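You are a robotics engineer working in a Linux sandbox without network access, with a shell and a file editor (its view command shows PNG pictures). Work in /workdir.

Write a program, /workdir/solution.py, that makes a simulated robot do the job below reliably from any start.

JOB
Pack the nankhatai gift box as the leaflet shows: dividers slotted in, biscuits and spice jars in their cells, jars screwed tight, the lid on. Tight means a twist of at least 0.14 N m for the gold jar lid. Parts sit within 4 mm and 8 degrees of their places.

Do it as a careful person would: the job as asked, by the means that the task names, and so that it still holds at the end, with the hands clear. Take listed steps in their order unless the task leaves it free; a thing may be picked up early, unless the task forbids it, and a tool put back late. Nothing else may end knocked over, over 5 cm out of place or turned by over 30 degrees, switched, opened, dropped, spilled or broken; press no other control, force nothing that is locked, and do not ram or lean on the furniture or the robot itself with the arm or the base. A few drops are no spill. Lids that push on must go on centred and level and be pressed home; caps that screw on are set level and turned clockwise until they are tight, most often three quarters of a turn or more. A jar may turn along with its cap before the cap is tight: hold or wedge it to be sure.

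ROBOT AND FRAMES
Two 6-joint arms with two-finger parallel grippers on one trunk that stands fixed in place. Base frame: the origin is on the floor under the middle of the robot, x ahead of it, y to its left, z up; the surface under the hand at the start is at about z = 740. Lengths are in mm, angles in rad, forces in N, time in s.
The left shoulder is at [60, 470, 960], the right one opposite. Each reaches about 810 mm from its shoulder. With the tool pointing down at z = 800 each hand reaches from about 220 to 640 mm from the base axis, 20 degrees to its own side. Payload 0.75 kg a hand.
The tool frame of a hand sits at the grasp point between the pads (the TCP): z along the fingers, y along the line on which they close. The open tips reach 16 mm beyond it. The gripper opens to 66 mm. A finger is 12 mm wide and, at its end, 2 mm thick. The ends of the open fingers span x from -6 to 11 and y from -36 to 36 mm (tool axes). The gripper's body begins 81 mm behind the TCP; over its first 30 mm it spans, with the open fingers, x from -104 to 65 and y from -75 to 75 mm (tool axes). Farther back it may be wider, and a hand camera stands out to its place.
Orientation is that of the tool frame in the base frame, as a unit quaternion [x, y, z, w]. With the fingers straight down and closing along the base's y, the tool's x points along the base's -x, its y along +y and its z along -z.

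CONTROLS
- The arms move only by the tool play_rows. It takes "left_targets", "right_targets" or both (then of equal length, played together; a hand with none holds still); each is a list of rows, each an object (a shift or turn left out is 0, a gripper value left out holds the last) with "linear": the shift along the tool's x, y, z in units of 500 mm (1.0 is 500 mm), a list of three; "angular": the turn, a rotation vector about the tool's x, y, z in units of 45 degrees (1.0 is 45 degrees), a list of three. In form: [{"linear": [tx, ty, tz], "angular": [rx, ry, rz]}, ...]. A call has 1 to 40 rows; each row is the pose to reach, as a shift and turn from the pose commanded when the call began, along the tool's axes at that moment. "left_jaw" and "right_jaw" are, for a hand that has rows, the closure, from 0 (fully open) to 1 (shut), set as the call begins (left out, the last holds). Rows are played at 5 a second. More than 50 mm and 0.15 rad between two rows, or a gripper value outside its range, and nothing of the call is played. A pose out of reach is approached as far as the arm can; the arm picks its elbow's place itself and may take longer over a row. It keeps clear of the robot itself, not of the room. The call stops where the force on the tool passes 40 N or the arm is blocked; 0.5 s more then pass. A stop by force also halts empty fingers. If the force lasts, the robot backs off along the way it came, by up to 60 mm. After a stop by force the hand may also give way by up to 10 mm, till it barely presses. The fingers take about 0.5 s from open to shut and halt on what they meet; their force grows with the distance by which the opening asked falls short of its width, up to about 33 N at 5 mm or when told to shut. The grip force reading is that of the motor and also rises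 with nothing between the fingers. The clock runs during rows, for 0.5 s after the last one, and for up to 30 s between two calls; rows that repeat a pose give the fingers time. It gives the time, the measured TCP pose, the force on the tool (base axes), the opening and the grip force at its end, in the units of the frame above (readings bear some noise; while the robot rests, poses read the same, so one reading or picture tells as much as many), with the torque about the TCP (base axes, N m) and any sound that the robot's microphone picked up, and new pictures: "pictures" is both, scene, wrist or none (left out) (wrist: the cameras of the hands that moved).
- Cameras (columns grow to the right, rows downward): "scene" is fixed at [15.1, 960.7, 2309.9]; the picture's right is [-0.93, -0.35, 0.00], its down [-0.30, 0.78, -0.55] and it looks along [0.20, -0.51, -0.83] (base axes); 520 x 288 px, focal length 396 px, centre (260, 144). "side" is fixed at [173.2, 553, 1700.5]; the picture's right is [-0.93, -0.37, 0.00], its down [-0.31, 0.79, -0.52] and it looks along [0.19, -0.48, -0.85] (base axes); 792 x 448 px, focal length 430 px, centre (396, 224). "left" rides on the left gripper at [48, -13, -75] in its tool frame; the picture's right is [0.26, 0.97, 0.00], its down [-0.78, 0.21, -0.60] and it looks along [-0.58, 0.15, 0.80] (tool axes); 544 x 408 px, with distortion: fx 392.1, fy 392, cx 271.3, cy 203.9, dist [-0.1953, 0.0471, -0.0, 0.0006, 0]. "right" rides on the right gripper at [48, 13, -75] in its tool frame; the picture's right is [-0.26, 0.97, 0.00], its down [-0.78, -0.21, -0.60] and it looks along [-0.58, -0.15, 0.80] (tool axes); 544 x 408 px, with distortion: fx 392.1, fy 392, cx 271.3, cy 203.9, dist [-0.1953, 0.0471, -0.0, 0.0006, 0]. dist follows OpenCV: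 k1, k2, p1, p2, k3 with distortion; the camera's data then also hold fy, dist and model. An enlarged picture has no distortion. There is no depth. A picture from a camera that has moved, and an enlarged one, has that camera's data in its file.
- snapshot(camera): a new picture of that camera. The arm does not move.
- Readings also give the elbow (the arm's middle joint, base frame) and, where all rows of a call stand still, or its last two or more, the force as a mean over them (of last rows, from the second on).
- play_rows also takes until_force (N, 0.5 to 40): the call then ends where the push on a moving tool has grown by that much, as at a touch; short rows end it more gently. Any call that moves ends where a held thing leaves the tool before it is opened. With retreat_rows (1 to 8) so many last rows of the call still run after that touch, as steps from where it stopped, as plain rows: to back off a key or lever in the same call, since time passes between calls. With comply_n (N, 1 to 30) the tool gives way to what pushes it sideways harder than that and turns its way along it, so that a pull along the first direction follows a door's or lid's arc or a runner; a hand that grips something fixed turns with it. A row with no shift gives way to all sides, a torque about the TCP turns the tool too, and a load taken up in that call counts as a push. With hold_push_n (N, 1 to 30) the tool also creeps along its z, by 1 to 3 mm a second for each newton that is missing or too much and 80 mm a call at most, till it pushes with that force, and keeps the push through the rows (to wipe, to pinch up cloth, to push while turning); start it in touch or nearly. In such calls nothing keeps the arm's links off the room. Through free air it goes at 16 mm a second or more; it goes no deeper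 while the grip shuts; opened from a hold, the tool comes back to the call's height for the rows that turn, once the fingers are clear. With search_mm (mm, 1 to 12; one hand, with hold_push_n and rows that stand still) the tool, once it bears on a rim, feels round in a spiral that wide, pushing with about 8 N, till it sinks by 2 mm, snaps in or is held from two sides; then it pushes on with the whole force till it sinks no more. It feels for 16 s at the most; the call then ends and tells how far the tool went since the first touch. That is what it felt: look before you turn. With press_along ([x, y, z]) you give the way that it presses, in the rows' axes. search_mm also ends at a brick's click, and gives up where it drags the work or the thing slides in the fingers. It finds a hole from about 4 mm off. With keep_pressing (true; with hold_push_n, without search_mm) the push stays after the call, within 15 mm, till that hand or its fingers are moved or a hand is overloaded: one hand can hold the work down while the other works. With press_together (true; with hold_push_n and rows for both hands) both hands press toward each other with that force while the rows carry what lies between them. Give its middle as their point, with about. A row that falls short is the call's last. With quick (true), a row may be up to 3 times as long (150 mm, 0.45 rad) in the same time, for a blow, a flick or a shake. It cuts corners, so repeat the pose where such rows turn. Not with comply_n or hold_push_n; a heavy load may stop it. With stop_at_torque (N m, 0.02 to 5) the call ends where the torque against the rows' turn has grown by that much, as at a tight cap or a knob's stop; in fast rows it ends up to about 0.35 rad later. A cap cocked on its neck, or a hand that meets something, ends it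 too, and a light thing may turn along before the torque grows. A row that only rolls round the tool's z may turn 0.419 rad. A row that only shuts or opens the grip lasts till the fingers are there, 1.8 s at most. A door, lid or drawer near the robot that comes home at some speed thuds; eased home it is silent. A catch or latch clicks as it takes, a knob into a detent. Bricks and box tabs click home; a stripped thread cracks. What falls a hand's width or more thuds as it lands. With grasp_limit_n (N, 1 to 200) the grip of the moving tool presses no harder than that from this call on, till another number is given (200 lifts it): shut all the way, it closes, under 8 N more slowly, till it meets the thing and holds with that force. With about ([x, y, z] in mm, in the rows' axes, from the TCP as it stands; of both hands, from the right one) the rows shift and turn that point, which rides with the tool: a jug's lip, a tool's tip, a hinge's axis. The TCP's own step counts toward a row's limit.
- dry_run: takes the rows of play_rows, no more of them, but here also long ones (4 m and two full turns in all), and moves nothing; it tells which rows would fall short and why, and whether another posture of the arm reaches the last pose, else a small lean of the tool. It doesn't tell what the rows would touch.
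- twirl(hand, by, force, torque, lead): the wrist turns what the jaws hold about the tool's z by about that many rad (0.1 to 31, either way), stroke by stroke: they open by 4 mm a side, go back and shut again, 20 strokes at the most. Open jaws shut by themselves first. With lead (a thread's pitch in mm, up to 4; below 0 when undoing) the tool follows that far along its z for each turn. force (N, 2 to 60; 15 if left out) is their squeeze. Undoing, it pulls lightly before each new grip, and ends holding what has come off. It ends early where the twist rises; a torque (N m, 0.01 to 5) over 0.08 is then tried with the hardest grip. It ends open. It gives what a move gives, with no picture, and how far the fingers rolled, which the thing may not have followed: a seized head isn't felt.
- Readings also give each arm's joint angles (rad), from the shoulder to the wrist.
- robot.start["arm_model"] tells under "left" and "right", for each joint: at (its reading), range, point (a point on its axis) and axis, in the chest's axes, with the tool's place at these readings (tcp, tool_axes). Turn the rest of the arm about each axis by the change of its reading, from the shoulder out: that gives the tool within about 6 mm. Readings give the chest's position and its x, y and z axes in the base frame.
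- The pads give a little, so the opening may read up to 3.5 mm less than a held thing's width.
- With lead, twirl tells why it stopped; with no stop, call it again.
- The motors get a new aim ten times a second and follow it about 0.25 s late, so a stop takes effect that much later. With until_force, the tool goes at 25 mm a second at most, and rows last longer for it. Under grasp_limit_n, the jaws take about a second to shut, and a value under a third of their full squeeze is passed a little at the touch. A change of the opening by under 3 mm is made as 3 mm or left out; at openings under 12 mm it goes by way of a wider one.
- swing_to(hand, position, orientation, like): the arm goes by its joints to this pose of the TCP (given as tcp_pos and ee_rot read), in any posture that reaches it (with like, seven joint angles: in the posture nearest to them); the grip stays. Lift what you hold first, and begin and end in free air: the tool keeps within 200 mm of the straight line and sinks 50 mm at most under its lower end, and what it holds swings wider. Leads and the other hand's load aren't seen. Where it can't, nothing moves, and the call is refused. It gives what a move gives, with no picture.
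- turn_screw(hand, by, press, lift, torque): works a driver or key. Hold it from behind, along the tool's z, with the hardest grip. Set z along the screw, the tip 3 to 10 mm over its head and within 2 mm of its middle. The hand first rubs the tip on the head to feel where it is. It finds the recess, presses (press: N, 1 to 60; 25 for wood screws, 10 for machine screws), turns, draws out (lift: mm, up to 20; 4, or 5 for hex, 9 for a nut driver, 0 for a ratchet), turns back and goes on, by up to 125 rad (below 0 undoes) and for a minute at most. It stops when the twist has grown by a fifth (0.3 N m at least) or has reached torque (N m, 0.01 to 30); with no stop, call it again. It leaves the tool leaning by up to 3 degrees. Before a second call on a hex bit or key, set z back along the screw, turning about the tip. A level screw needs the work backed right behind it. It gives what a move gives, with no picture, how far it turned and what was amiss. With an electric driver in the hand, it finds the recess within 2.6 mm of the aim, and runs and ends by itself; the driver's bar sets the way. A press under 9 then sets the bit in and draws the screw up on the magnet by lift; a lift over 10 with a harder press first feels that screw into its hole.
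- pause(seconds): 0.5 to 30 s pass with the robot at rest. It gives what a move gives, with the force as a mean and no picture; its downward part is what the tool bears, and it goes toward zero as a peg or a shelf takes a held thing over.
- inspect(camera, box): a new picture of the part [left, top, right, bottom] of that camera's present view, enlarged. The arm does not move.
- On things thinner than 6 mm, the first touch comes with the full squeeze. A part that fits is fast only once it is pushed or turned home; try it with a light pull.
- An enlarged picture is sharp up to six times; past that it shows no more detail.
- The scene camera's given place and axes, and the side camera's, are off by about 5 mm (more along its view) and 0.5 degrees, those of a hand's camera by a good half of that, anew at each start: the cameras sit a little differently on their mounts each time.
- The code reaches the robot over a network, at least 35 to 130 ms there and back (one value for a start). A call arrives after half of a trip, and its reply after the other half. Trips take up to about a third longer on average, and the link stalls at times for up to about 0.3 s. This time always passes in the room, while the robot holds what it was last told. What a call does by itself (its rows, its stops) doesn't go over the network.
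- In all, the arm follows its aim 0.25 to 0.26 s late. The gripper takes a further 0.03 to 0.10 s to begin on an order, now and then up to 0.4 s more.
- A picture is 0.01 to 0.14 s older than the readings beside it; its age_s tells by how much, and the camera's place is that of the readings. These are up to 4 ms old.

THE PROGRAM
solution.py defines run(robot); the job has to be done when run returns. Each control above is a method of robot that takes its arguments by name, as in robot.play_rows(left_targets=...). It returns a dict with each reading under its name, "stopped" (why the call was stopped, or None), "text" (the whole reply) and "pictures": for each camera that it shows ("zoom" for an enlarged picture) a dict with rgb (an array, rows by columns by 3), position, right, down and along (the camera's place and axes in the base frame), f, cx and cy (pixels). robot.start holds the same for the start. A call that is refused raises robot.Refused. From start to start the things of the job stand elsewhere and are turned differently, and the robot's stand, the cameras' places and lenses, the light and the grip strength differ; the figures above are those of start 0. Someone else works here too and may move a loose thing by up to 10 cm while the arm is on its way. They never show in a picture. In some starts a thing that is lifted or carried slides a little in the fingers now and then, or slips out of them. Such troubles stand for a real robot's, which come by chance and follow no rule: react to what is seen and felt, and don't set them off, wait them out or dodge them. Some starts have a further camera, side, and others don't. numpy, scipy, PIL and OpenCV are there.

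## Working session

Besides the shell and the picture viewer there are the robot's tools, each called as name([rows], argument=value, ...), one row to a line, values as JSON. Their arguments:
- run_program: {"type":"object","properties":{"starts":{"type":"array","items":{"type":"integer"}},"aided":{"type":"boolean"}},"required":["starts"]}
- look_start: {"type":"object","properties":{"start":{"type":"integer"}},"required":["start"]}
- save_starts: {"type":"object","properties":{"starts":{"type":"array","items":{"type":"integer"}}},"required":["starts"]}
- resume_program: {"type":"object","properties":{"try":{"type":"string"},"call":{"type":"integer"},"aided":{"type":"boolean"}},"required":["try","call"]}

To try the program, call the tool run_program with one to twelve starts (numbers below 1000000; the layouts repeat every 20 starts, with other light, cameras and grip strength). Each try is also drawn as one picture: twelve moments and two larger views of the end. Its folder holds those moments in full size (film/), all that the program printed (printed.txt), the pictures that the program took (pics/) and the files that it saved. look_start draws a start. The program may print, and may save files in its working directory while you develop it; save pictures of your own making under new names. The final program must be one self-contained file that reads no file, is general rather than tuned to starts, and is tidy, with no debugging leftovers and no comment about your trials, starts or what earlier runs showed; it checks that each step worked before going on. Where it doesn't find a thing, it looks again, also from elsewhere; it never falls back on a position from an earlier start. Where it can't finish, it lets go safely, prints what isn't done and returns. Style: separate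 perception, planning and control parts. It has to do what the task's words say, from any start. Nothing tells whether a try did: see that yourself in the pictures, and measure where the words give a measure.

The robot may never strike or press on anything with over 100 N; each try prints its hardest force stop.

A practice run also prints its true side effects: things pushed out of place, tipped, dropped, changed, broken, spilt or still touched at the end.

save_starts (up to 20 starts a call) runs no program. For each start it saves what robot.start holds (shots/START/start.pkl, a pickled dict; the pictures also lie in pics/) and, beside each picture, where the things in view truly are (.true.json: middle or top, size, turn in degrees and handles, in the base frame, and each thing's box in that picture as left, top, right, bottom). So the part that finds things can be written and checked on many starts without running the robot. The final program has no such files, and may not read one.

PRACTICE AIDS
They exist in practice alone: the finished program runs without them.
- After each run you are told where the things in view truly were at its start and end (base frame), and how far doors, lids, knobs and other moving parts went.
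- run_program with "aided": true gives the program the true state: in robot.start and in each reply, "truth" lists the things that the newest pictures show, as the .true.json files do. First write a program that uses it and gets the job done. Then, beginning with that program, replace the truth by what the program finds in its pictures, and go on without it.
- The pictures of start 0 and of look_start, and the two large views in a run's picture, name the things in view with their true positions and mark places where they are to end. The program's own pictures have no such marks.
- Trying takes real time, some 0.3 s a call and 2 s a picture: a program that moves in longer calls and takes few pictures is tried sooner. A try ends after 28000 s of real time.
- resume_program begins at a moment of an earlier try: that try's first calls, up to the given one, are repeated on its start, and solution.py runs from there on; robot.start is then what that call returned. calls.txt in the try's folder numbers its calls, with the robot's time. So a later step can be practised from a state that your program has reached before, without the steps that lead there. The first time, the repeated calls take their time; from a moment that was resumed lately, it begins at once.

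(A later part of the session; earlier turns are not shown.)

run_program(starts=[400,403,404,406,407,409,410,411,415,416,417,418])

```text
start 400: the program ran to its end; ended at 1275 s after 738 calls; force stops 0; side effects: none; picture: runs/057_start400/film.png
truly, at the start (base frame, mm): gift box middle [434.0, 25.0, 753.0], turned -77.0 degrees; long divider middle [480.0, 300.0, 758.0], turned -90.0 degrees; long divider middle [520.0, 300.0, 758.0], turned -90.0 degrees; short divider middle [560.0, 300.0, 758.0], turned -90.0 degrees; short divider middle [600.0, 300.0, 758.0], turned -90.0 degrees; square saffron jar middle [415.0, 373.0, 770.0], turned -23.0 degrees; square pistachio jar middle [429.0, 249.0, 770.0], turned -77.0 degrees; square clove jar middle [518.0, 474.0, 762.0], turned 68.0 degrees; cardamom biscuit case middle [315.0, -338.0, 764.0], turned 177.0 degrees; rose biscuit case middle [288.0, -155.0, 764.0], turned -90.0 degrees; cocoa biscuit case middle [375.0, -438.0, 756.0], turned -171.0 degrees; cocoa biscuit case middle [360.0, -158.0, 764.0], turned 47.0 degrees; rose biscuit case middle [387.0, -337.0, 764.0], turned -90.0 degrees; cardamom biscuit case middle [317.0, -255.0, 764.0], turned -90.0 degrees; gift box lid middle [532.0, -255.0, 786.0], turned -90.0 degrees; gold jar lid middle [328.0, 417.0, 754.0], turned -39.0 degrees
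truly, at the end (base frame, mm): gift box middle [343.0, -19.0, 753.0], turned 0.0 degrees; long divider middle [343.0, -48.0, 756.0], turned 0.0 degrees; long divider middle [344.0, 10.0, 756.0], turned 0.0 degrees; short divider middle [312.0, -19.0, 756.0], turned 90.0 degrees; short divider middle [375.0, -19.0, 756.0], turned -90.0 degrees; square saffron jar middle [278.0, -19.0, 768.0], turned 90.0 degrees; square pistachio jar middle [342.0, -19.0, 768.0], turned -89.0 degrees; square clove jar middle [407.0, -18.0, 768.0], turned 180.0 degrees; cardamom biscuit case middle [406.0, 39.0, 762.0], turned -93.0 degrees; rose biscuit case middle [344.0, 40.0, 762.0], turned -102.0 degrees; cocoa biscuit case middle [280.0, 37.0, 762.0], turned 146.0 degrees; cocoa biscuit case middle [407.0, -76.0, 762.0], turned 62.0 degrees; rose biscuit case middle [345.0, -76.0, 762.0], turned 31.0 degrees; cardamom biscuit case middle [282.0, -76.0, 762.0], turned -91.0 degrees; gift box lid middle [344.0, -19.0, 784.0], turned 0.0 degrees; gold jar lid middle [342.0, -19.0, 787.0], turned -96.0 degrees
The clove jar isn't in its place.
The rose biscuit isn't in its place.
The box is packed and closed.

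start 403: the program ran to its end; ended at 1198 s after 693 calls; force stops 0; side effects: none; picture: runs/057_start403/film.png
truly, at the start (base frame, mm): gift box middle [513.0, -26.0, 753.0], turned 83.0 degrees; long divider middle [480.0, 250.0, 758.0], turned -90.0 degrees; long divider middle [520.0, 250.0, 758.0], turned -90.0 degrees; short divider middle [560.0, 250.0, 758.0], turned -90.0 degrees; short divider middle [600.0, 250.0, 758.0], turned -90.0 degrees; square saffron jar middle [419.0, 258.0, 770.0], turned -73.0 degrees; square pistachio jar middle [410.0, 170.0, 770.0], turned -90.0 degrees; square clove jar middle [458.0, 409.0, 762.0], turned -81.0 degrees; cardamom biscuit case middle [305.0, -487.0, 756.0], turned 104.0 degrees; rose biscuit case middle [282.0, -222.0, 762.0], turned -97.0 degrees; cocoa biscuit case middle [326.0, -391.0, 764.0], turned -88.0 degrees; cocoa biscuit case middle [392.0, -225.0, 764.0], turned -88.0 degrees; rose biscuit case middle [391.0, -341.0, 764.0], turned 96.0 degrees; cardamom biscuit case middle [324.0, -309.0, 764.0], turned -88.0 degrees; gift box lid middle [542.0, -359.0, 786.0], turned -86.0 degrees; gold jar lid middle [359.0, 401.0, 746.0], turned 180.0 degrees
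truly, at the end (base frame, mm): gift box middle [336.0, -43.0, 753.0], turned 166.0 degrees; long divider middle [330.0, -70.0, 756.0], turned -14.0 degrees; long divider middle [343.0, -14.0, 756.0], turned -14.0 degrees; short divider middle [306.0, -35.0, 756.0], turned 76.0 degrees; short divider middle [366.0, -50.0, 757.0], turned 76.0 degrees; square saffron jar middle [277.0, -28.0, 768.0], turned 76.0 degrees; square pistachio jar middle [337.0, -42.0, 768.0], turned -14.0 degrees; square clove jar middle [396.0, -56.0, 768.0], turned 167.0 degrees; cardamom biscuit case middle [261.0, -81.0, 762.0], turned -137.0 degrees; rose biscuit case middle [350.0, 14.0, 762.0], turned -69.0 degrees; cocoa biscuit case middle [382.0, -113.0, 762.0], turned 19.0 degrees; cocoa biscuit case middle [289.0, 28.0, 762.0], turned 2.0 degrees; rose biscuit case middle [321.0, -98.0, 762.0], turned -173.0 degrees; cardamom biscuit case middle [411.0, -1.0, 762.0], turned 0.0 degrees; gift box lid middle [336.0, -42.0, 784.0], turned -14.0 degrees; gold jar lid middle [396.0, -56.0, 787.0], turned 128.0 degrees
The short divider has caught on something.
The short divider has caught on something.
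The box is packed and closed.

start 404: the program ran to its end; ended at 1369 s after 804 calls; force stops 0; side effects: none; picture: runs/057_start404/film.png
truly, at the start (base frame, mm): gift box middle [554.0, -53.0, 753.0], turned -89.0 degrees; long divider middle [582.0, 232.0, 758.0], turned -89.0 degrees; long divider middle [622.0, 233.0, 758.0], turned -89.0 degrees; short divider middle [662.0, 234.0, 758.0], turned -89.0 degrees; short divider middle [702.0, 235.0, 758.0], turned -89.0 degrees; square saffron jar middle [458.0, 238.0, 770.0], turned 120.0 degrees; square pistachio jar middle [514.0, 150.0, 770.0], turned -89.0 degrees; square clove jar middle [398.0, 401.0, 762.0], turned -41.0 degrees; cardamom biscuit case middle [487.0, -305.0, 764.0], turned -90.0 degrees; rose biscuit case middle [378.0, -190.0, 762.0], turned 125.0 degrees; cocoa biscuit case middle [426.0, -474.0, 756.0], turned 139.0 degrees; cocoa biscuit case middle [487.0, -223.0, 764.0], turned -90.0 degrees; rose biscuit case middle [487.0, -387.0, 764.0], turned -90.0 degrees; cardamom biscuit case middle [405.0, -327.0, 764.0], turned 114.0 degrees; gift box lid middle [632.0, -305.0, 786.0], turned -90.0 degrees; gold jar lid middle [622.0, 449.0, 746.0], turned -18.0 degrees
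truly, at the end (base frame, mm): gift box middle [408.0, -44.0, 753.0], turned -91.0 degrees; long divider middle [379.0, -44.0, 756.0], turned -91.0 degrees; long divider middle [438.0, -45.0, 756.0], turned -91.0 degrees; short divider middle [408.0, -76.0, 756.0], turned 0.0 degrees; short divider middle [409.0, -13.0, 756.0], turned -1.0 degrees; square saffron jar middle [410.0, 18.0, 768.0], turned 91.0 degrees; square pistachio jar middle [409.0, -44.0, 768.0], turned 1.0 degrees; square clove jar middle [408.0, -105.0, 768.0], turned 179.0 degrees; cardamom biscuit case middle [465.0, -109.0, 762.0], turned 29.0 degrees; rose biscuit case middle [465.0, -45.0, 762.0], turned 6.0 degrees; cocoa biscuit case middle [350.0, -106.0, 762.0], turned 170.0 degrees; cocoa biscuit case middle [468.0, 20.0, 762.0], turned 120.0 degrees; rose biscuit case middle [350.0, -44.0, 762.0], turned -149.0 degrees; cardamom biscuit case middle [351.0, 18.0, 762.0], turned 39.0 degrees; gift box lid middle [408.0, -44.0, 784.0], turned -91.0 degrees; gold jar lid middle [408.0, -105.0, 787.0], turned 92.0 degrees
Trouble: stopped in row 20 (left hand): the held thing left the tool; the commanded pose is now the measured one.
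Trouble: the jar lid is no longer where it was.
The jar lid has caught on something.
The clove jar isn't in its place.
The clove jar isn't in its place.
The pistachio jar isn't in its place.
The rose biscuit has caught on something.
The box is packed and closed.

start 406: the program ran to its end; ended at 1666 s after 905 calls; force stops 0; side effects: none; picture: runs/057_start406/film.png
truly, at the start (base frame, mm): gift box middle [494.0, 45.0, 753.0], turned -94.0 degrees; long divider middle [480.0, 300.0, 758.0], turned -90.0 degrees; long divider middle [520.0, 300.0, 758.0], turned -90.0 degrees; short divider middle [560.0, 300.0, 758.0], turned -90.0 degrees; short divider middle [600.0, 300.0, 758.0], turned -90.0 degrees; square saffron jar middle [324.0, 454.0, 762.0], turned 10.0 degrees; square pistachio jar middle [433.0, 207.0, 770.0], turned 14.0 degrees; square clove jar middle [401.0, 445.0, 766.0], turned -41.0 degrees; cardamom biscuit case middle [296.0, -253.0, 764.0], turned -1.0 degrees; rose biscuit case middle [307.0, -135.0, 764.0], turned 37.0 degrees; cocoa biscuit case middle [303.0, -372.0, 764.0], turned -45.0 degrees; cocoa biscuit case middle [387.0, -173.0, 764.0], turned -90.0 degrees; rose biscuit case middle [387.0, -337.0, 764.0], turned -90.0 degrees; cardamom biscuit case middle [457.0, -415.0, 756.0], turned -94.0 degrees; gift box lid middle [532.0, -255.0, 786.0], turned -90.0 degrees; gold jar lid middle [330.0, 380.0, 754.0], turned 90.0 degrees
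truly, at the end (base frame, mm): gift box middle [333.0, -1.0, 753.0], turned 172.0 degrees; long divider middle [338.0, 28.0, 756.0], turned 172.0 degrees; long divider middle [329.0, -30.0, 756.0], turned 172.0 degrees; short divider middle [364.0, -5.0, 756.0], turned -98.0 degrees; short divider middle [302.0, 3.0, 756.0], turned -98.0 degrees; square saffron jar middle [394.0, -8.0, 768.0], turned -96.0 degrees; square pistachio jar middle [334.0, -1.0, 768.0], turned -97.0 degrees; square clove jar middle [272.0, 6.0, 768.0], turned 83.0 degrees; cardamom biscuit case middle [263.0, -49.0, 762.0], turned -8.0 degrees; rose biscuit case middle [325.0, -60.0, 762.0], turned -74.0 degrees; cocoa biscuit case middle [387.0, -66.0, 762.0], turned -38.0 degrees; cocoa biscuit case middle [280.0, 66.0, 762.0], turned -83.0 degrees; rose biscuit case middle [341.0, 56.0, 762.0], turned -68.0 degrees; cardamom biscuit case middle [402.0, 47.0, 762.0], turned -87.0 degrees; gift box lid middle [334.0, 1.0, 784.0], turned -8.0 degrees; gold jar lid middle [334.0, -1.0, 787.0], turned 84.0 degrees
Trouble: the box lid can't be lined up.
Trouble: the box lid can't be lined up.
Trouble: the box lid can't be lined up.
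The box is packed and closed.

start 407: the program ran to its end; ended at 1746 s after 1037 calls; force stops 0; side effects: none; picture: runs/057_start407/film.png
truly, at the start (base frame, mm): gift box middle [467.0, 108.0, 753.0], turned -97.0 degrees; long divider middle [480.0, 400.0, 758.0], turned -90.0 degrees; long divider middle [520.0, 400.0, 758.0], turned -90.0 degrees; short divider middle [560.0, 400.0, 758.0], turned -90.0 degrees; short divider middle [600.0, 400.0, 758.0], turned -90.0 degrees; square saffron jar middle [332.0, 574.0, 762.0], turned -2.0 degrees; square pistachio jar middle [401.0, 265.0, 767.0], turned 2.0 degrees; square clove jar middle [436.0, 541.0, 766.0], turned 172.0 degrees; cardamom biscuit case middle [315.0, -157.0, 764.0], turned 178.0 degrees; rose biscuit case middle [306.0, -71.0, 764.0], turned -55.0 degrees; cocoa biscuit case middle [322.0, -247.0, 764.0], turned -87.0 degrees; cocoa biscuit case middle [385.0, -80.0, 764.0], turned -87.0 degrees; rose biscuit case middle [392.0, -244.0, 764.0], turned -87.0 degrees; cardamom biscuit case middle [488.0, -340.0, 756.0], turned -173.0 degrees; gift box lid middle [533.0, -155.0, 786.0], turned -87.0 degrees; gold jar lid middle [513.0, 551.0, 746.0], turned 103.0 degrees
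truly, at the end (base frame, mm): gift box middle [322.0, 85.0, 753.0], turned 110.0 degrees; long divider middle [349.0, 95.0, 756.0], turned 110.0 degrees; long divider middle [295.0, 75.0, 756.0], turned 110.0 degrees; short divider middle [333.0, 56.0, 756.0], turned -160.0 degrees; short divider middle [311.0, 114.0, 756.0], turned -160.0 degrees; square saffron jar middle [344.0, 28.0, 768.0], turned -159.0 degrees; square pistachio jar middle [322.0, 85.0, 768.0], turned 111.0 degrees; square clove jar middle [300.0, 142.0, 768.0], turned -69.0 degrees; cardamom biscuit case middle [315.0, -158.0, 764.0], turned 178.0 degrees; rose biscuit case middle [376.0, 106.0, 762.0], turned 163.0 degrees; cocoa biscuit case middle [291.0, 7.0, 762.0], turned -64.0 degrees; cocoa biscuit case middle [385.0, -81.0, 764.0], turned -87.0 degrees; rose biscuit case middle [269.0, 66.0, 762.0], turned -79.0 degrees; cardamom biscuit case middle [398.0, 46.0, 762.0], turned -166.0 degrees; gift box lid middle [533.0, -156.0, 786.0], turned -87.0 degrees; gold jar lid middle [322.0, 85.0, 787.0], turned 38.0 degrees
The short divider has caught on something.
The jar lid has caught on something.
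The clove jar isn't in its place.
Trouble: the rose biscuit is no longer where it was.
Trouble: the left hand has shut to 0.0 mm instead of 8 mm.
The pistachio jar isn't in its place.
The pistachio jar isn't in its place.
Trouble: the left hand has shut to 0.0 mm instead of 8 mm.
Trouble: the left hand has shut to 0.0 mm instead of 8 mm.
Trouble: the left hand has shut to 0.0 mm instead of 8 mm.
Trouble: the left hand has shut to 0.0 mm instead of 8 mm.
Trouble: the left hand has shut to 0.0 mm instead of 8 mm.
Trouble: the left hand has shut to 0.0 mm instead of 8 mm.
Trouble: the left hand has shut to 0.0 mm instead of 8 mm.
Trouble: the left hand has shut to 0.0 mm instead of 8 mm.
Trouble: the left hand has shut to 0.0 mm instead of 8 mm.
Trouble: the left hand has shut to 0.0 mm instead of 8 mm.
Trouble: the left hand has shut to 0.0 mm instead of 8 mm.
Trouble: the left hand has shut to 0.0 mm instead of 8 mm.
Trouble: the left hand has shut to 0.0 mm instead of 8 mm.
Trouble: the left hand has shut to 0.0 mm instead of 8 mm.
Trouble: the left hand has shut to 0.0 mm instead of 8 mm.
Trouble: the left hand has shut to 0.0 mm instead of 8 mm.
Trouble: the left hand has shut to 0.0 mm instead of 8 mm.
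Trouble: the left hand has shut to 0.0 mm instead of 8 mm.
Trouble: the left hand has shut to 0.0 mm instead of 8 mm.
Trouble: the left hand has shut to 0.0 mm instead of 8 mm.
Trouble: the left hand has shut to 0.0 mm instead of 8 mm.
Not done: cardamom biscuit in its place; cocoa biscuit in its place; box lid in its place.

start 409: the program ran to its end; ended at 1293 s after 733 calls; force stops 0; side effects: none; picture: runs/057_start409/film.png
truly, at the start (base frame, mm): gift box middle [495.0, 24.0, 753.0], turned -88.0 degrees; long divider middle [480.0, 300.0, 758.0], turned -90.0 degrees; long divider middle [520.0, 300.0, 758.0], turned -90.0 degrees; short divider middle [560.0, 300.0, 758.0], turned -90.0 degrees; short divider middle [600.0, 300.0, 758.0], turned -90.0 degrees; square saffron jar middle [394.0, 353.0, 770.0], turned 165.0 degrees; square pistachio jar middle [400.0, 185.0, 770.0], turned 169.0 degrees; square clove jar middle [435.0, 446.0, 766.0], turned -164.0 degrees; cardamom biscuit case middle [401.0, -239.0, 764.0], turned -92.0 degrees; rose biscuit case middle [334.0, -155.0, 764.0], turned -92.0 degrees; cocoa biscuit case middle [401.0, -324.0, 764.0], turned -93.0 degrees; cocoa biscuit case middle [404.0, -157.0, 764.0], turned -92.0 degrees; rose biscuit case middle [426.0, -434.0, 756.0], turned -33.0 degrees; cardamom biscuit case middle [331.0, -237.0, 764.0], turned -92.0 degrees; gift box lid middle [546.0, -244.0, 786.0], turned -92.0 degrees; gold jar lid middle [298.0, 364.0, 754.0], turned 140.0 degrees
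truly, at the end (base frame, mm): gift box middle [336.0, 11.0, 753.0], turned -89.0 degrees; long divider middle [307.0, 11.0, 756.0], turned -89.0 degrees; long divider middle [366.0, 12.0, 756.0], turned -89.0 degrees; short divider middle [336.0, 43.0, 756.0], turned 1.0 degrees; short divider middle [337.0, -20.0, 756.0], turned 1.0 degrees; square saffron jar middle [335.0, 74.0, 768.0], turned 92.0 degrees; square pistachio jar middle [336.0, 12.0, 768.0], turned 91.0 degrees; square clove jar middle [337.0, -52.0, 768.0], turned 1.0 degrees; cardamom biscuit case middle [278.0, 71.0, 762.0], turned 123.0 degrees; rose biscuit case middle [278.0, 10.0, 762.0], turned 90.0 degrees; cocoa biscuit case middle [281.0, -53.0, 762.0], turned 29.0 degrees; cocoa biscuit case middle [393.0, 74.0, 762.0], turned 122.0 degrees; rose biscuit case middle [395.0, 13.0, 762.0], turned -2.0 degrees; cardamom biscuit case middle [394.0, -52.0, 762.0], turned -89.0 degrees; gift box lid middle [335.0, 11.0, 784.0], turned -89.0 degrees; gold jar lid middle [336.0, 12.0, 787.0], turned 87.0 degrees
The short divider has caught on something.
The pistachio jar isn't in its place.
The box is packed and closed.

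start 410: the program ran to its end; ended at 1157 s after 646 calls; force stops 0; side effects: none; picture: runs/057_start410/film.png
truly, at the start (base frame, mm): gift box middle [486.0, -90.0, 753.0], turned -81.0 degrees; long divider middle [480.0, 200.0, 758.0], turned -90.0 degrees; long divider middle [520.0, 200.0, 758.0], turned -90.0 degrees; short divider middle [560.0, 200.0, 758.0], turned -90.0 degrees; short divider middle [600.0, 200.0, 758.0], turned -90.0 degrees; square saffron jar middle [431.0, 272.0, 770.0], turned 34.0 degrees; square pistachio jar middle [421.0, 85.0, 770.0], turned -80.0 degrees; square clove jar middle [450.0, 353.0, 762.0], turned -4.0 degrees; cardamom biscuit case middle [334.0, -339.0, 764.0], turned 1.0 degrees; rose biscuit case middle [317.0, -273.0, 764.0], turned -90.0 degrees; cocoa biscuit case middle [485.0, -511.0, 756.0], turned 77.0 degrees; cocoa biscuit case middle [387.0, -273.0, 764.0], turned -90.0 degrees; rose biscuit case middle [387.0, -437.0, 764.0], turned -90.0 degrees; cardamom biscuit case middle [357.0, -523.0, 756.0], turned 87.0 degrees; gift box lid middle [532.0, -355.0, 786.0], turned -90.0 degrees; gold jar lid middle [344.0, 298.0, 754.0], turned -97.0 degrees
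truly, at the end (base frame, mm): gift box middle [316.0, -37.0, 753.0], turned -12.0 degrees; long divider middle [310.0, -66.0, 756.0], turned 168.0 degrees; long divider middle [323.0, -9.0, 756.0], turned -12.0 degrees; short divider middle [286.0, -31.0, 756.0], turned -102.0 degrees; short divider middle [347.0, -44.0, 756.0], turned -102.0 degrees; square saffron jar middle [256.0, -24.0, 768.0], turned -13.0 degrees; square pistachio jar middle [318.0, -36.0, 768.0], turned 78.0 degrees; square clove jar middle [377.0, -49.0, 768.0], turned 78.0 degrees; cardamom biscuit case middle [389.0, 5.0, 762.0], turned 17.0 degrees; rose biscuit case middle [328.0, 18.0, 762.0], turned -13.0 degrees; cocoa biscuit case middle [367.0, -107.0, 762.0], turned 50.0 degrees; cocoa biscuit case middle [268.0, 32.0, 762.0], turned -160.0 degrees; rose biscuit case middle [303.0, -93.0, 762.0], turned -57.0 degrees; cardamom biscuit case middle [243.0, -81.0, 762.0], turned 45.0 degrees; gift box lid middle [316.0, -36.0, 784.0], turned -13.0 degrees; gold jar lid middle [318.0, -36.0, 787.0], turned 107.0 degrees
The box is packed and closed.

start 411: the program ran to its end; ended at 1310 s after 716 calls; force stops 0; side effects: none; picture: runs/057_start411/film.png
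truly, at the start (base frame, mm): gift box middle [452.0, 110.0, 753.0], turned -11.0 degrees; long divider middle [480.0, 400.0, 758.0], turned -90.0 degrees; long divider middle [520.0, 400.0, 758.0], turned -90.0 degrees; short divider middle [560.0, 400.0, 758.0], turned -90.0 degrees; short divider middle [600.0, 400.0, 758.0], turned -90.0 degrees; square saffron jar middle [449.0, 578.0, 762.0], turned 173.0 degrees; square pistachio jar middle [391.0, 298.0, 770.0], turned 118.0 degrees; square clove jar middle [410.0, 480.0, 770.0], turned -90.0 degrees; cardamom biscuit case middle [307.0, -234.0, 764.0], turned 168.0 degrees; rose biscuit case middle [291.0, -70.0, 764.0], turned 125.0 degrees; cocoa biscuit case middle [318.0, -311.0, 756.0], turned 131.0 degrees; cocoa biscuit case middle [387.0, -73.0, 764.0], turned -90.0 degrees; rose biscuit case middle [496.0, -339.0, 756.0], turned -41.0 degrees; cardamom biscuit case middle [317.0, -155.0, 764.0], turned -90.0 degrees; gift box lid middle [545.0, -127.0, 786.0], turned 178.0 degrees; gold jar lid middle [330.0, 480.0, 754.0], turned 90.0 degrees
truly, at the end (base frame, mm): gift box middle [323.0, 85.0, 753.0], turned -178.0 degrees; long divider middle [324.0, 56.0, 756.0], turned -178.0 degrees; long divider middle [322.0, 114.0, 756.0], turned -178.0 degrees; short divider middle [354.0, 87.0, 756.0], turned 92.0 degrees; short divider middle [292.0, 84.0, 756.0], turned 92.0 degrees; square saffron jar middle [385.0, 88.0, 768.0], turned -89.0 degrees; square pistachio jar middle [324.0, 84.0, 768.0], turned -86.0 degrees; square clove jar middle [260.0, 82.0, 768.0], turned -178.0 degrees; cardamom biscuit case middle [263.0, 26.0, 762.0], turned 171.0 degrees; rose biscuit case middle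 [326.0, 28.0, 762.0], turned -36.0 degrees; cocoa biscuit case middle [387.0, 30.0, 762.0], turned -136.0 degrees; cocoa biscuit case middle [257.0, 139.0, 762.0], turned 93.0 degrees; rose biscuit case middle [321.0, 143.0, 762.0], turned -113.0 degrees; cardamom biscuit case middle [383.0, 148.0, 762.0], turned 92.0 degrees; gift box lid middle [322.0, 85.0, 784.0], turned -177.0 degrees; gold jar lid middle [324.0, 84.0, 787.0], turned -121.0 degrees
The saffron jar isn't in its place.
The box is packed and closed.

start 415: the program ran to its end; ended at 1412 s after 772 calls; force stops 0; side effects: none; picture: runs/057_start415/film.png
truly, at the start (base frame, mm): gift box middle [597.0, 98.0, 753.0], turned -90.0 degrees; long divider middle [530.0, 350.0, 758.0], turned -90.0 degrees; long divider middle [570.0, 350.0, 758.0], turned -90.0 degrees; short divider middle [610.0, 350.0, 758.0], turned -90.0 degrees; short divider middle [650.0, 350.0, 758.0], turned -90.0 degrees; square saffron jar middle [361.0, 507.0, 762.0], turned 129.0 degrees; square pistachio jar middle [463.0, 294.0, 770.0], turned -11.0 degrees; square clove jar middle [483.0, 369.0, 770.0], turned -75.0 degrees; cardamom biscuit case middle [442.0, -196.0, 764.0], turned -94.0 degrees; rose biscuit case middle [378.0, -109.0, 764.0], turned -94.0 degrees; cocoa biscuit case middle [356.0, -309.0, 764.0], turned -74.0 degrees; cocoa biscuit case middle [448.0, -115.0, 764.0], turned -94.0 degrees; cardamom biscuit case middle [372.0, -191.0, 764.0], turned -94.0 degrees; gift box lid middle [586.0, -207.0, 786.0], turned -94.0 degrees; gold jar lid middle [485.0, 473.0, 753.0], turned -167.0 degrees; gold jar lid middle [380.0, 350.0, 754.0], turned 90.0 degrees
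truly, at the end (base frame, mm): gift box middle [383.0, 51.0, 753.0], turned 179.0 degrees; long divider middle [382.0, 22.0, 756.0], turned 179.0 degrees; long divider middle [383.0, 80.0, 756.0], turned 179.0 degrees; short divider middle [414.0, 51.0, 756.0], turned -91.0 degrees; short divider middle [351.0, 52.0, 756.0], turned -91.0 degrees; square saffron jar middle [445.0, 51.0, 768.0], turned -1.0 degrees; square pistachio jar middle [381.0, 50.0, 768.0], turned -90.0 degrees; square clove jar middle [318.0, 51.0, 768.0], turned -1.0 degrees; cardamom biscuit case middle [321.0, -6.0, 762.0], turned -154.0 degrees; rose biscuit case middle [384.0, 108.0, 762.0], turned 157.0 degrees; cocoa biscuit case middle [320.0, 109.0, 762.0], turned -166.0 degrees; cocoa biscuit case middle [445.0, -8.0, 762.0], turned -150.0 degrees; rose biscuit case middle [381.0, -6.0, 762.0], turned -6.0 degrees; cardamom biscuit case middle [446.0, 108.0, 762.0], turned 160.0 degrees; gift box lid middle [383.0, 51.0, 784.0], turned -1.0 degrees; gold jar lid middle [445.0, 51.0, 787.0], turned -12.0 degrees
The long divider has caught on something.
The jar lid has caught on something.
The clove jar isn't in its place.
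The box is packed and closed.

start 416: the program ran to its end; ended at 1410 s after 805 calls; force stops 0; side effects: none; picture: runs/057_start416/film.png
truly, at the start (base frame, mm): gift box middle [533.0, 95.0, 753.0], turned 6.0 degrees; long divider middle [530.0, 350.0, 758.0], turned -90.0 degrees; long divider middle [570.0, 350.0, 758.0], turned -90.0 degrees; short divider middle [610.0, 350.0, 758.0], turned -90.0 degrees; short divider middle [650.0, 350.0, 758.0], turned -90.0 degrees; square saffron jar middle [385.0, 505.0, 762.0], turned 34.0 degrees; square pistachio jar middle [326.0, 418.0, 767.0], turned -91.0 degrees; square clove jar middle [460.0, 430.0, 770.0], turned -90.0 degrees; cardamom biscuit case middle [349.0, -325.0, 764.0], turned -159.0 degrees; rose biscuit case middle [331.0, -130.0, 763.0], turned 95.0 degrees; cocoa biscuit case middle [502.0, -368.0, 756.0], turned 107.0 degrees; cocoa biscuit case middle [437.0, -123.0, 764.0], turned -90.0 degrees; rose biscuit case middle [437.0, -287.0, 764.0], turned -90.0 degrees; cardamom biscuit case middle [367.0, -205.0, 764.0], turned -90.0 degrees; gift box lid middle [582.0, -205.0, 786.0], turned -90.0 degrees; gold jar lid middle [544.0, 499.0, 746.0], turned 60.0 degrees
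truly, at the end (base frame, mm): gift box middle [385.0, 40.0, 753.0], turned 89.0 degrees; long divider middle [356.0, 40.0, 756.0], turned 89.0 degrees; long divider middle [414.0, 39.0, 756.0], turned 89.0 degrees; short divider middle [384.0, 9.0, 756.0], turned -1.0 degrees; short divider middle [386.0, 71.0, 756.0], turned 179.0 degrees; square saffron jar middle [386.0, 103.0, 768.0], turned -1.0 degrees; square pistachio jar middle [384.0, 40.0, 768.0], turned -91.0 degrees; square clove jar middle [386.0, -23.0, 768.0], turned -92.0 degrees; cardamom biscuit case middle [328.0, 103.0, 762.0], turned -161.0 degrees; rose biscuit case middle [326.0, 39.0, 762.0], turned -36.0 degrees; cocoa biscuit case middle [326.0, -22.0, 762.0], turned 91.0 degrees; cocoa biscuit case middle [444.0, 103.0, 762.0], turned 103.0 degrees; rose biscuit case middle [442.0, 37.0, 762.0], turned 103.0 degrees; cardamom biscuit case middle [440.0, -24.0, 762.0], turned 15.0 degrees; gift box lid middle [385.0, 40.0, 784.0], turned -91.0 degrees; gold jar lid middle [386.0, 103.0, 787.0], turned 31.0 degrees
Trouble: stopped in row 12 (right hand): the held thing left the tool; the commanded pose is now the measured one.
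Trouble: the box lid is no longer where it was.
The box is packed and closed.

start 417: the program ran to its end; ended at 1131 s after 672 calls; force stops 0; side effects: none; picture: runs/057_start417/film.png
truly, at the start (base frame, mm): gift box middle [454.0, -64.0, 753.0], turned 14.0 degrees; long divider middle [530.0, 200.0, 758.0], turned -90.0 degrees; long divider middle [570.0, 200.0, 758.0], turned -90.0 degrees; short divider middle [610.0, 200.0, 758.0], turned -90.0 degrees; short divider middle [650.0, 200.0, 758.0], turned -90.0 degrees; square saffron jar middle [469.0, 248.0, 770.0], turned -79.0 degrees; square pistachio jar middle [460.0, 120.0, 770.0], turned -90.0 degrees; square clove jar middle [547.0, 353.0, 762.0], turned -83.0 degrees; cardamom biscuit case middle [444.0, -338.0, 764.0], turned -92.0 degrees; rose biscuit case middle [376.0, -254.0, 764.0], turned -92.0 degrees; cocoa biscuit case middle [423.0, -529.0, 756.0], turned 108.0 degrees; cocoa biscuit case middle [446.0, -256.0, 764.0], turned -92.0 degrees; rose biscuit case middle [402.0, -428.0, 764.0], turned 132.0 degrees; cardamom biscuit case middle [374.0, -336.0, 764.0], turned -92.0 degrees; gift box lid middle [589.0, -343.0, 786.0], turned -92.0 degrees; gold jar lid middle [473.0, 405.0, 746.0], turned -56.0 degrees
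truly, at the end (base frame, mm): gift box middle [372.0, -68.0, 753.0], turned 16.0 degrees; long divider middle [365.0, -39.0, 756.0], turned 16.0 degrees; long divider middle [380.0, -96.0, 756.0], turned 16.0 degrees; short divider middle [342.0, -76.0, 756.0], turned -74.0 degrees; short divider middle [402.0, -59.0, 756.0], turned -74.0 degrees; square saffron jar middle [433.0, -51.0, 768.0], turned 16.0 degrees; square pistachio jar middle [373.0, -67.0, 768.0], turned 17.0 degrees; square clove jar middle [312.0, -84.0, 768.0], turned -164.0 degrees; cardamom biscuit case middle [417.0, 5.0, 762.0], turned 164.0 degrees; rose biscuit case middle [387.0, -123.0, 762.0], turned 29.0 degrees; cocoa biscuit case middle [295.0, -31.0, 762.0], turned -177.0 degrees; cocoa biscuit case middle [449.0, -105.0, 762.0], turned -61.0 degrees; rose biscuit case middle [356.0, -12.0, 762.0], turned -91.0 degrees; cardamom biscuit case middle [328.0, -139.0, 762.0], turned -61.0 degrees; gift box lid middle [372.0, -67.0, 784.0], turned 16.0 degrees; gold jar lid middle [373.0, -67.0, 787.0], turned 65.0 degrees
The box is packed and closed.

start 418: the program ran to its end; ended at 1304 s after 748 calls; force stops 0; side effects: none; picture: runs/057_start418/film.png
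truly, at the start (base frame, mm): gift box middle [595.0, 75.0, 753.0], turned -90.0 degrees; long divider middle [580.0, 350.0, 758.0], turned -90.0 degrees; long divider middle [620.0, 350.0, 758.0], turned -90.0 degrees; short divider middle [660.0, 350.0, 758.0], turned -90.0 degrees; short divider middle [700.0, 350.0, 758.0], turned -90.0 degrees; square saffron jar middle [617.0, 500.0, 764.0], turned 111.0 degrees; square pistachio jar middle [499.0, 218.0, 767.0], turned -97.0 degrees; square clove jar middle [533.0, 382.0, 770.0], turned -91.0 degrees; cardamom biscuit case middle [507.0, -384.0, 756.0], turned -106.0 degrees; rose biscuit case middle [379.0, -138.0, 763.0], turned -175.0 degrees; cocoa biscuit case middle [420.0, -380.0, 756.0], turned 113.0 degrees; cocoa biscuit case middle [487.0, -123.0, 764.0], turned -90.0 degrees; rose biscuit case middle [638.0, -316.0, 764.0], turned 122.0 degrees; cardamom biscuit case middle [404.0, -284.0, 764.0], turned 4.0 degrees; gift box lid middle [643.0, -149.0, 785.0], turned -91.0 degrees; gold jar lid middle [401.0, 374.0, 754.0], turned 72.0 degrees
truly, at the end (base frame, mm): gift box middle [431.0, 46.0, 753.0], turned -12.0 degrees; long divider middle [425.0, 17.0, 756.0], turned -12.0 degrees; long divider middle [437.0, 74.0, 756.0], turned -12.0 degrees; short divider middle [400.0, 52.0, 756.0], turned 78.0 degrees; short divider middle [461.0, 39.0, 756.0], turned 78.0 degrees; square saffron jar middle [369.0, 57.0, 768.0], turned 168.0 degrees; square pistachio jar middle [429.0, 46.0, 768.0], turned -102.0 degrees; square clove jar middle [493.0, 34.0, 768.0], turned 79.0 degrees; cardamom biscuit case middle [358.0, 1.0, 762.0], turned -88.0 degrees; rose biscuit case middle [420.0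, -11.0, 762.0], turned -120.0 degrees; cocoa biscuit case middle [483.0, -24.0, 762.0], turned -137.0 degrees; cocoa biscuit case middle [381.0, 115.0, 762.0], turned 79.0 degrees; rose biscuit case middle [441.0, 101.0, 762.0], turned -41.0 degrees; cardamom biscuit case middle [504.0, 90.0, 762.0], turned 97.0 degrees; gift box lid middle [429.0, 46.0, 784.0], turned -12.0 degrees; gold jar lid middle [429.0, 46.0, 787.0], turned 153.0 degrees
The pistachio jar isn't in its place.
The pistachio jar isn't in its place.
The pistachio jar isn't in its place.
The box is packed and closed.
```

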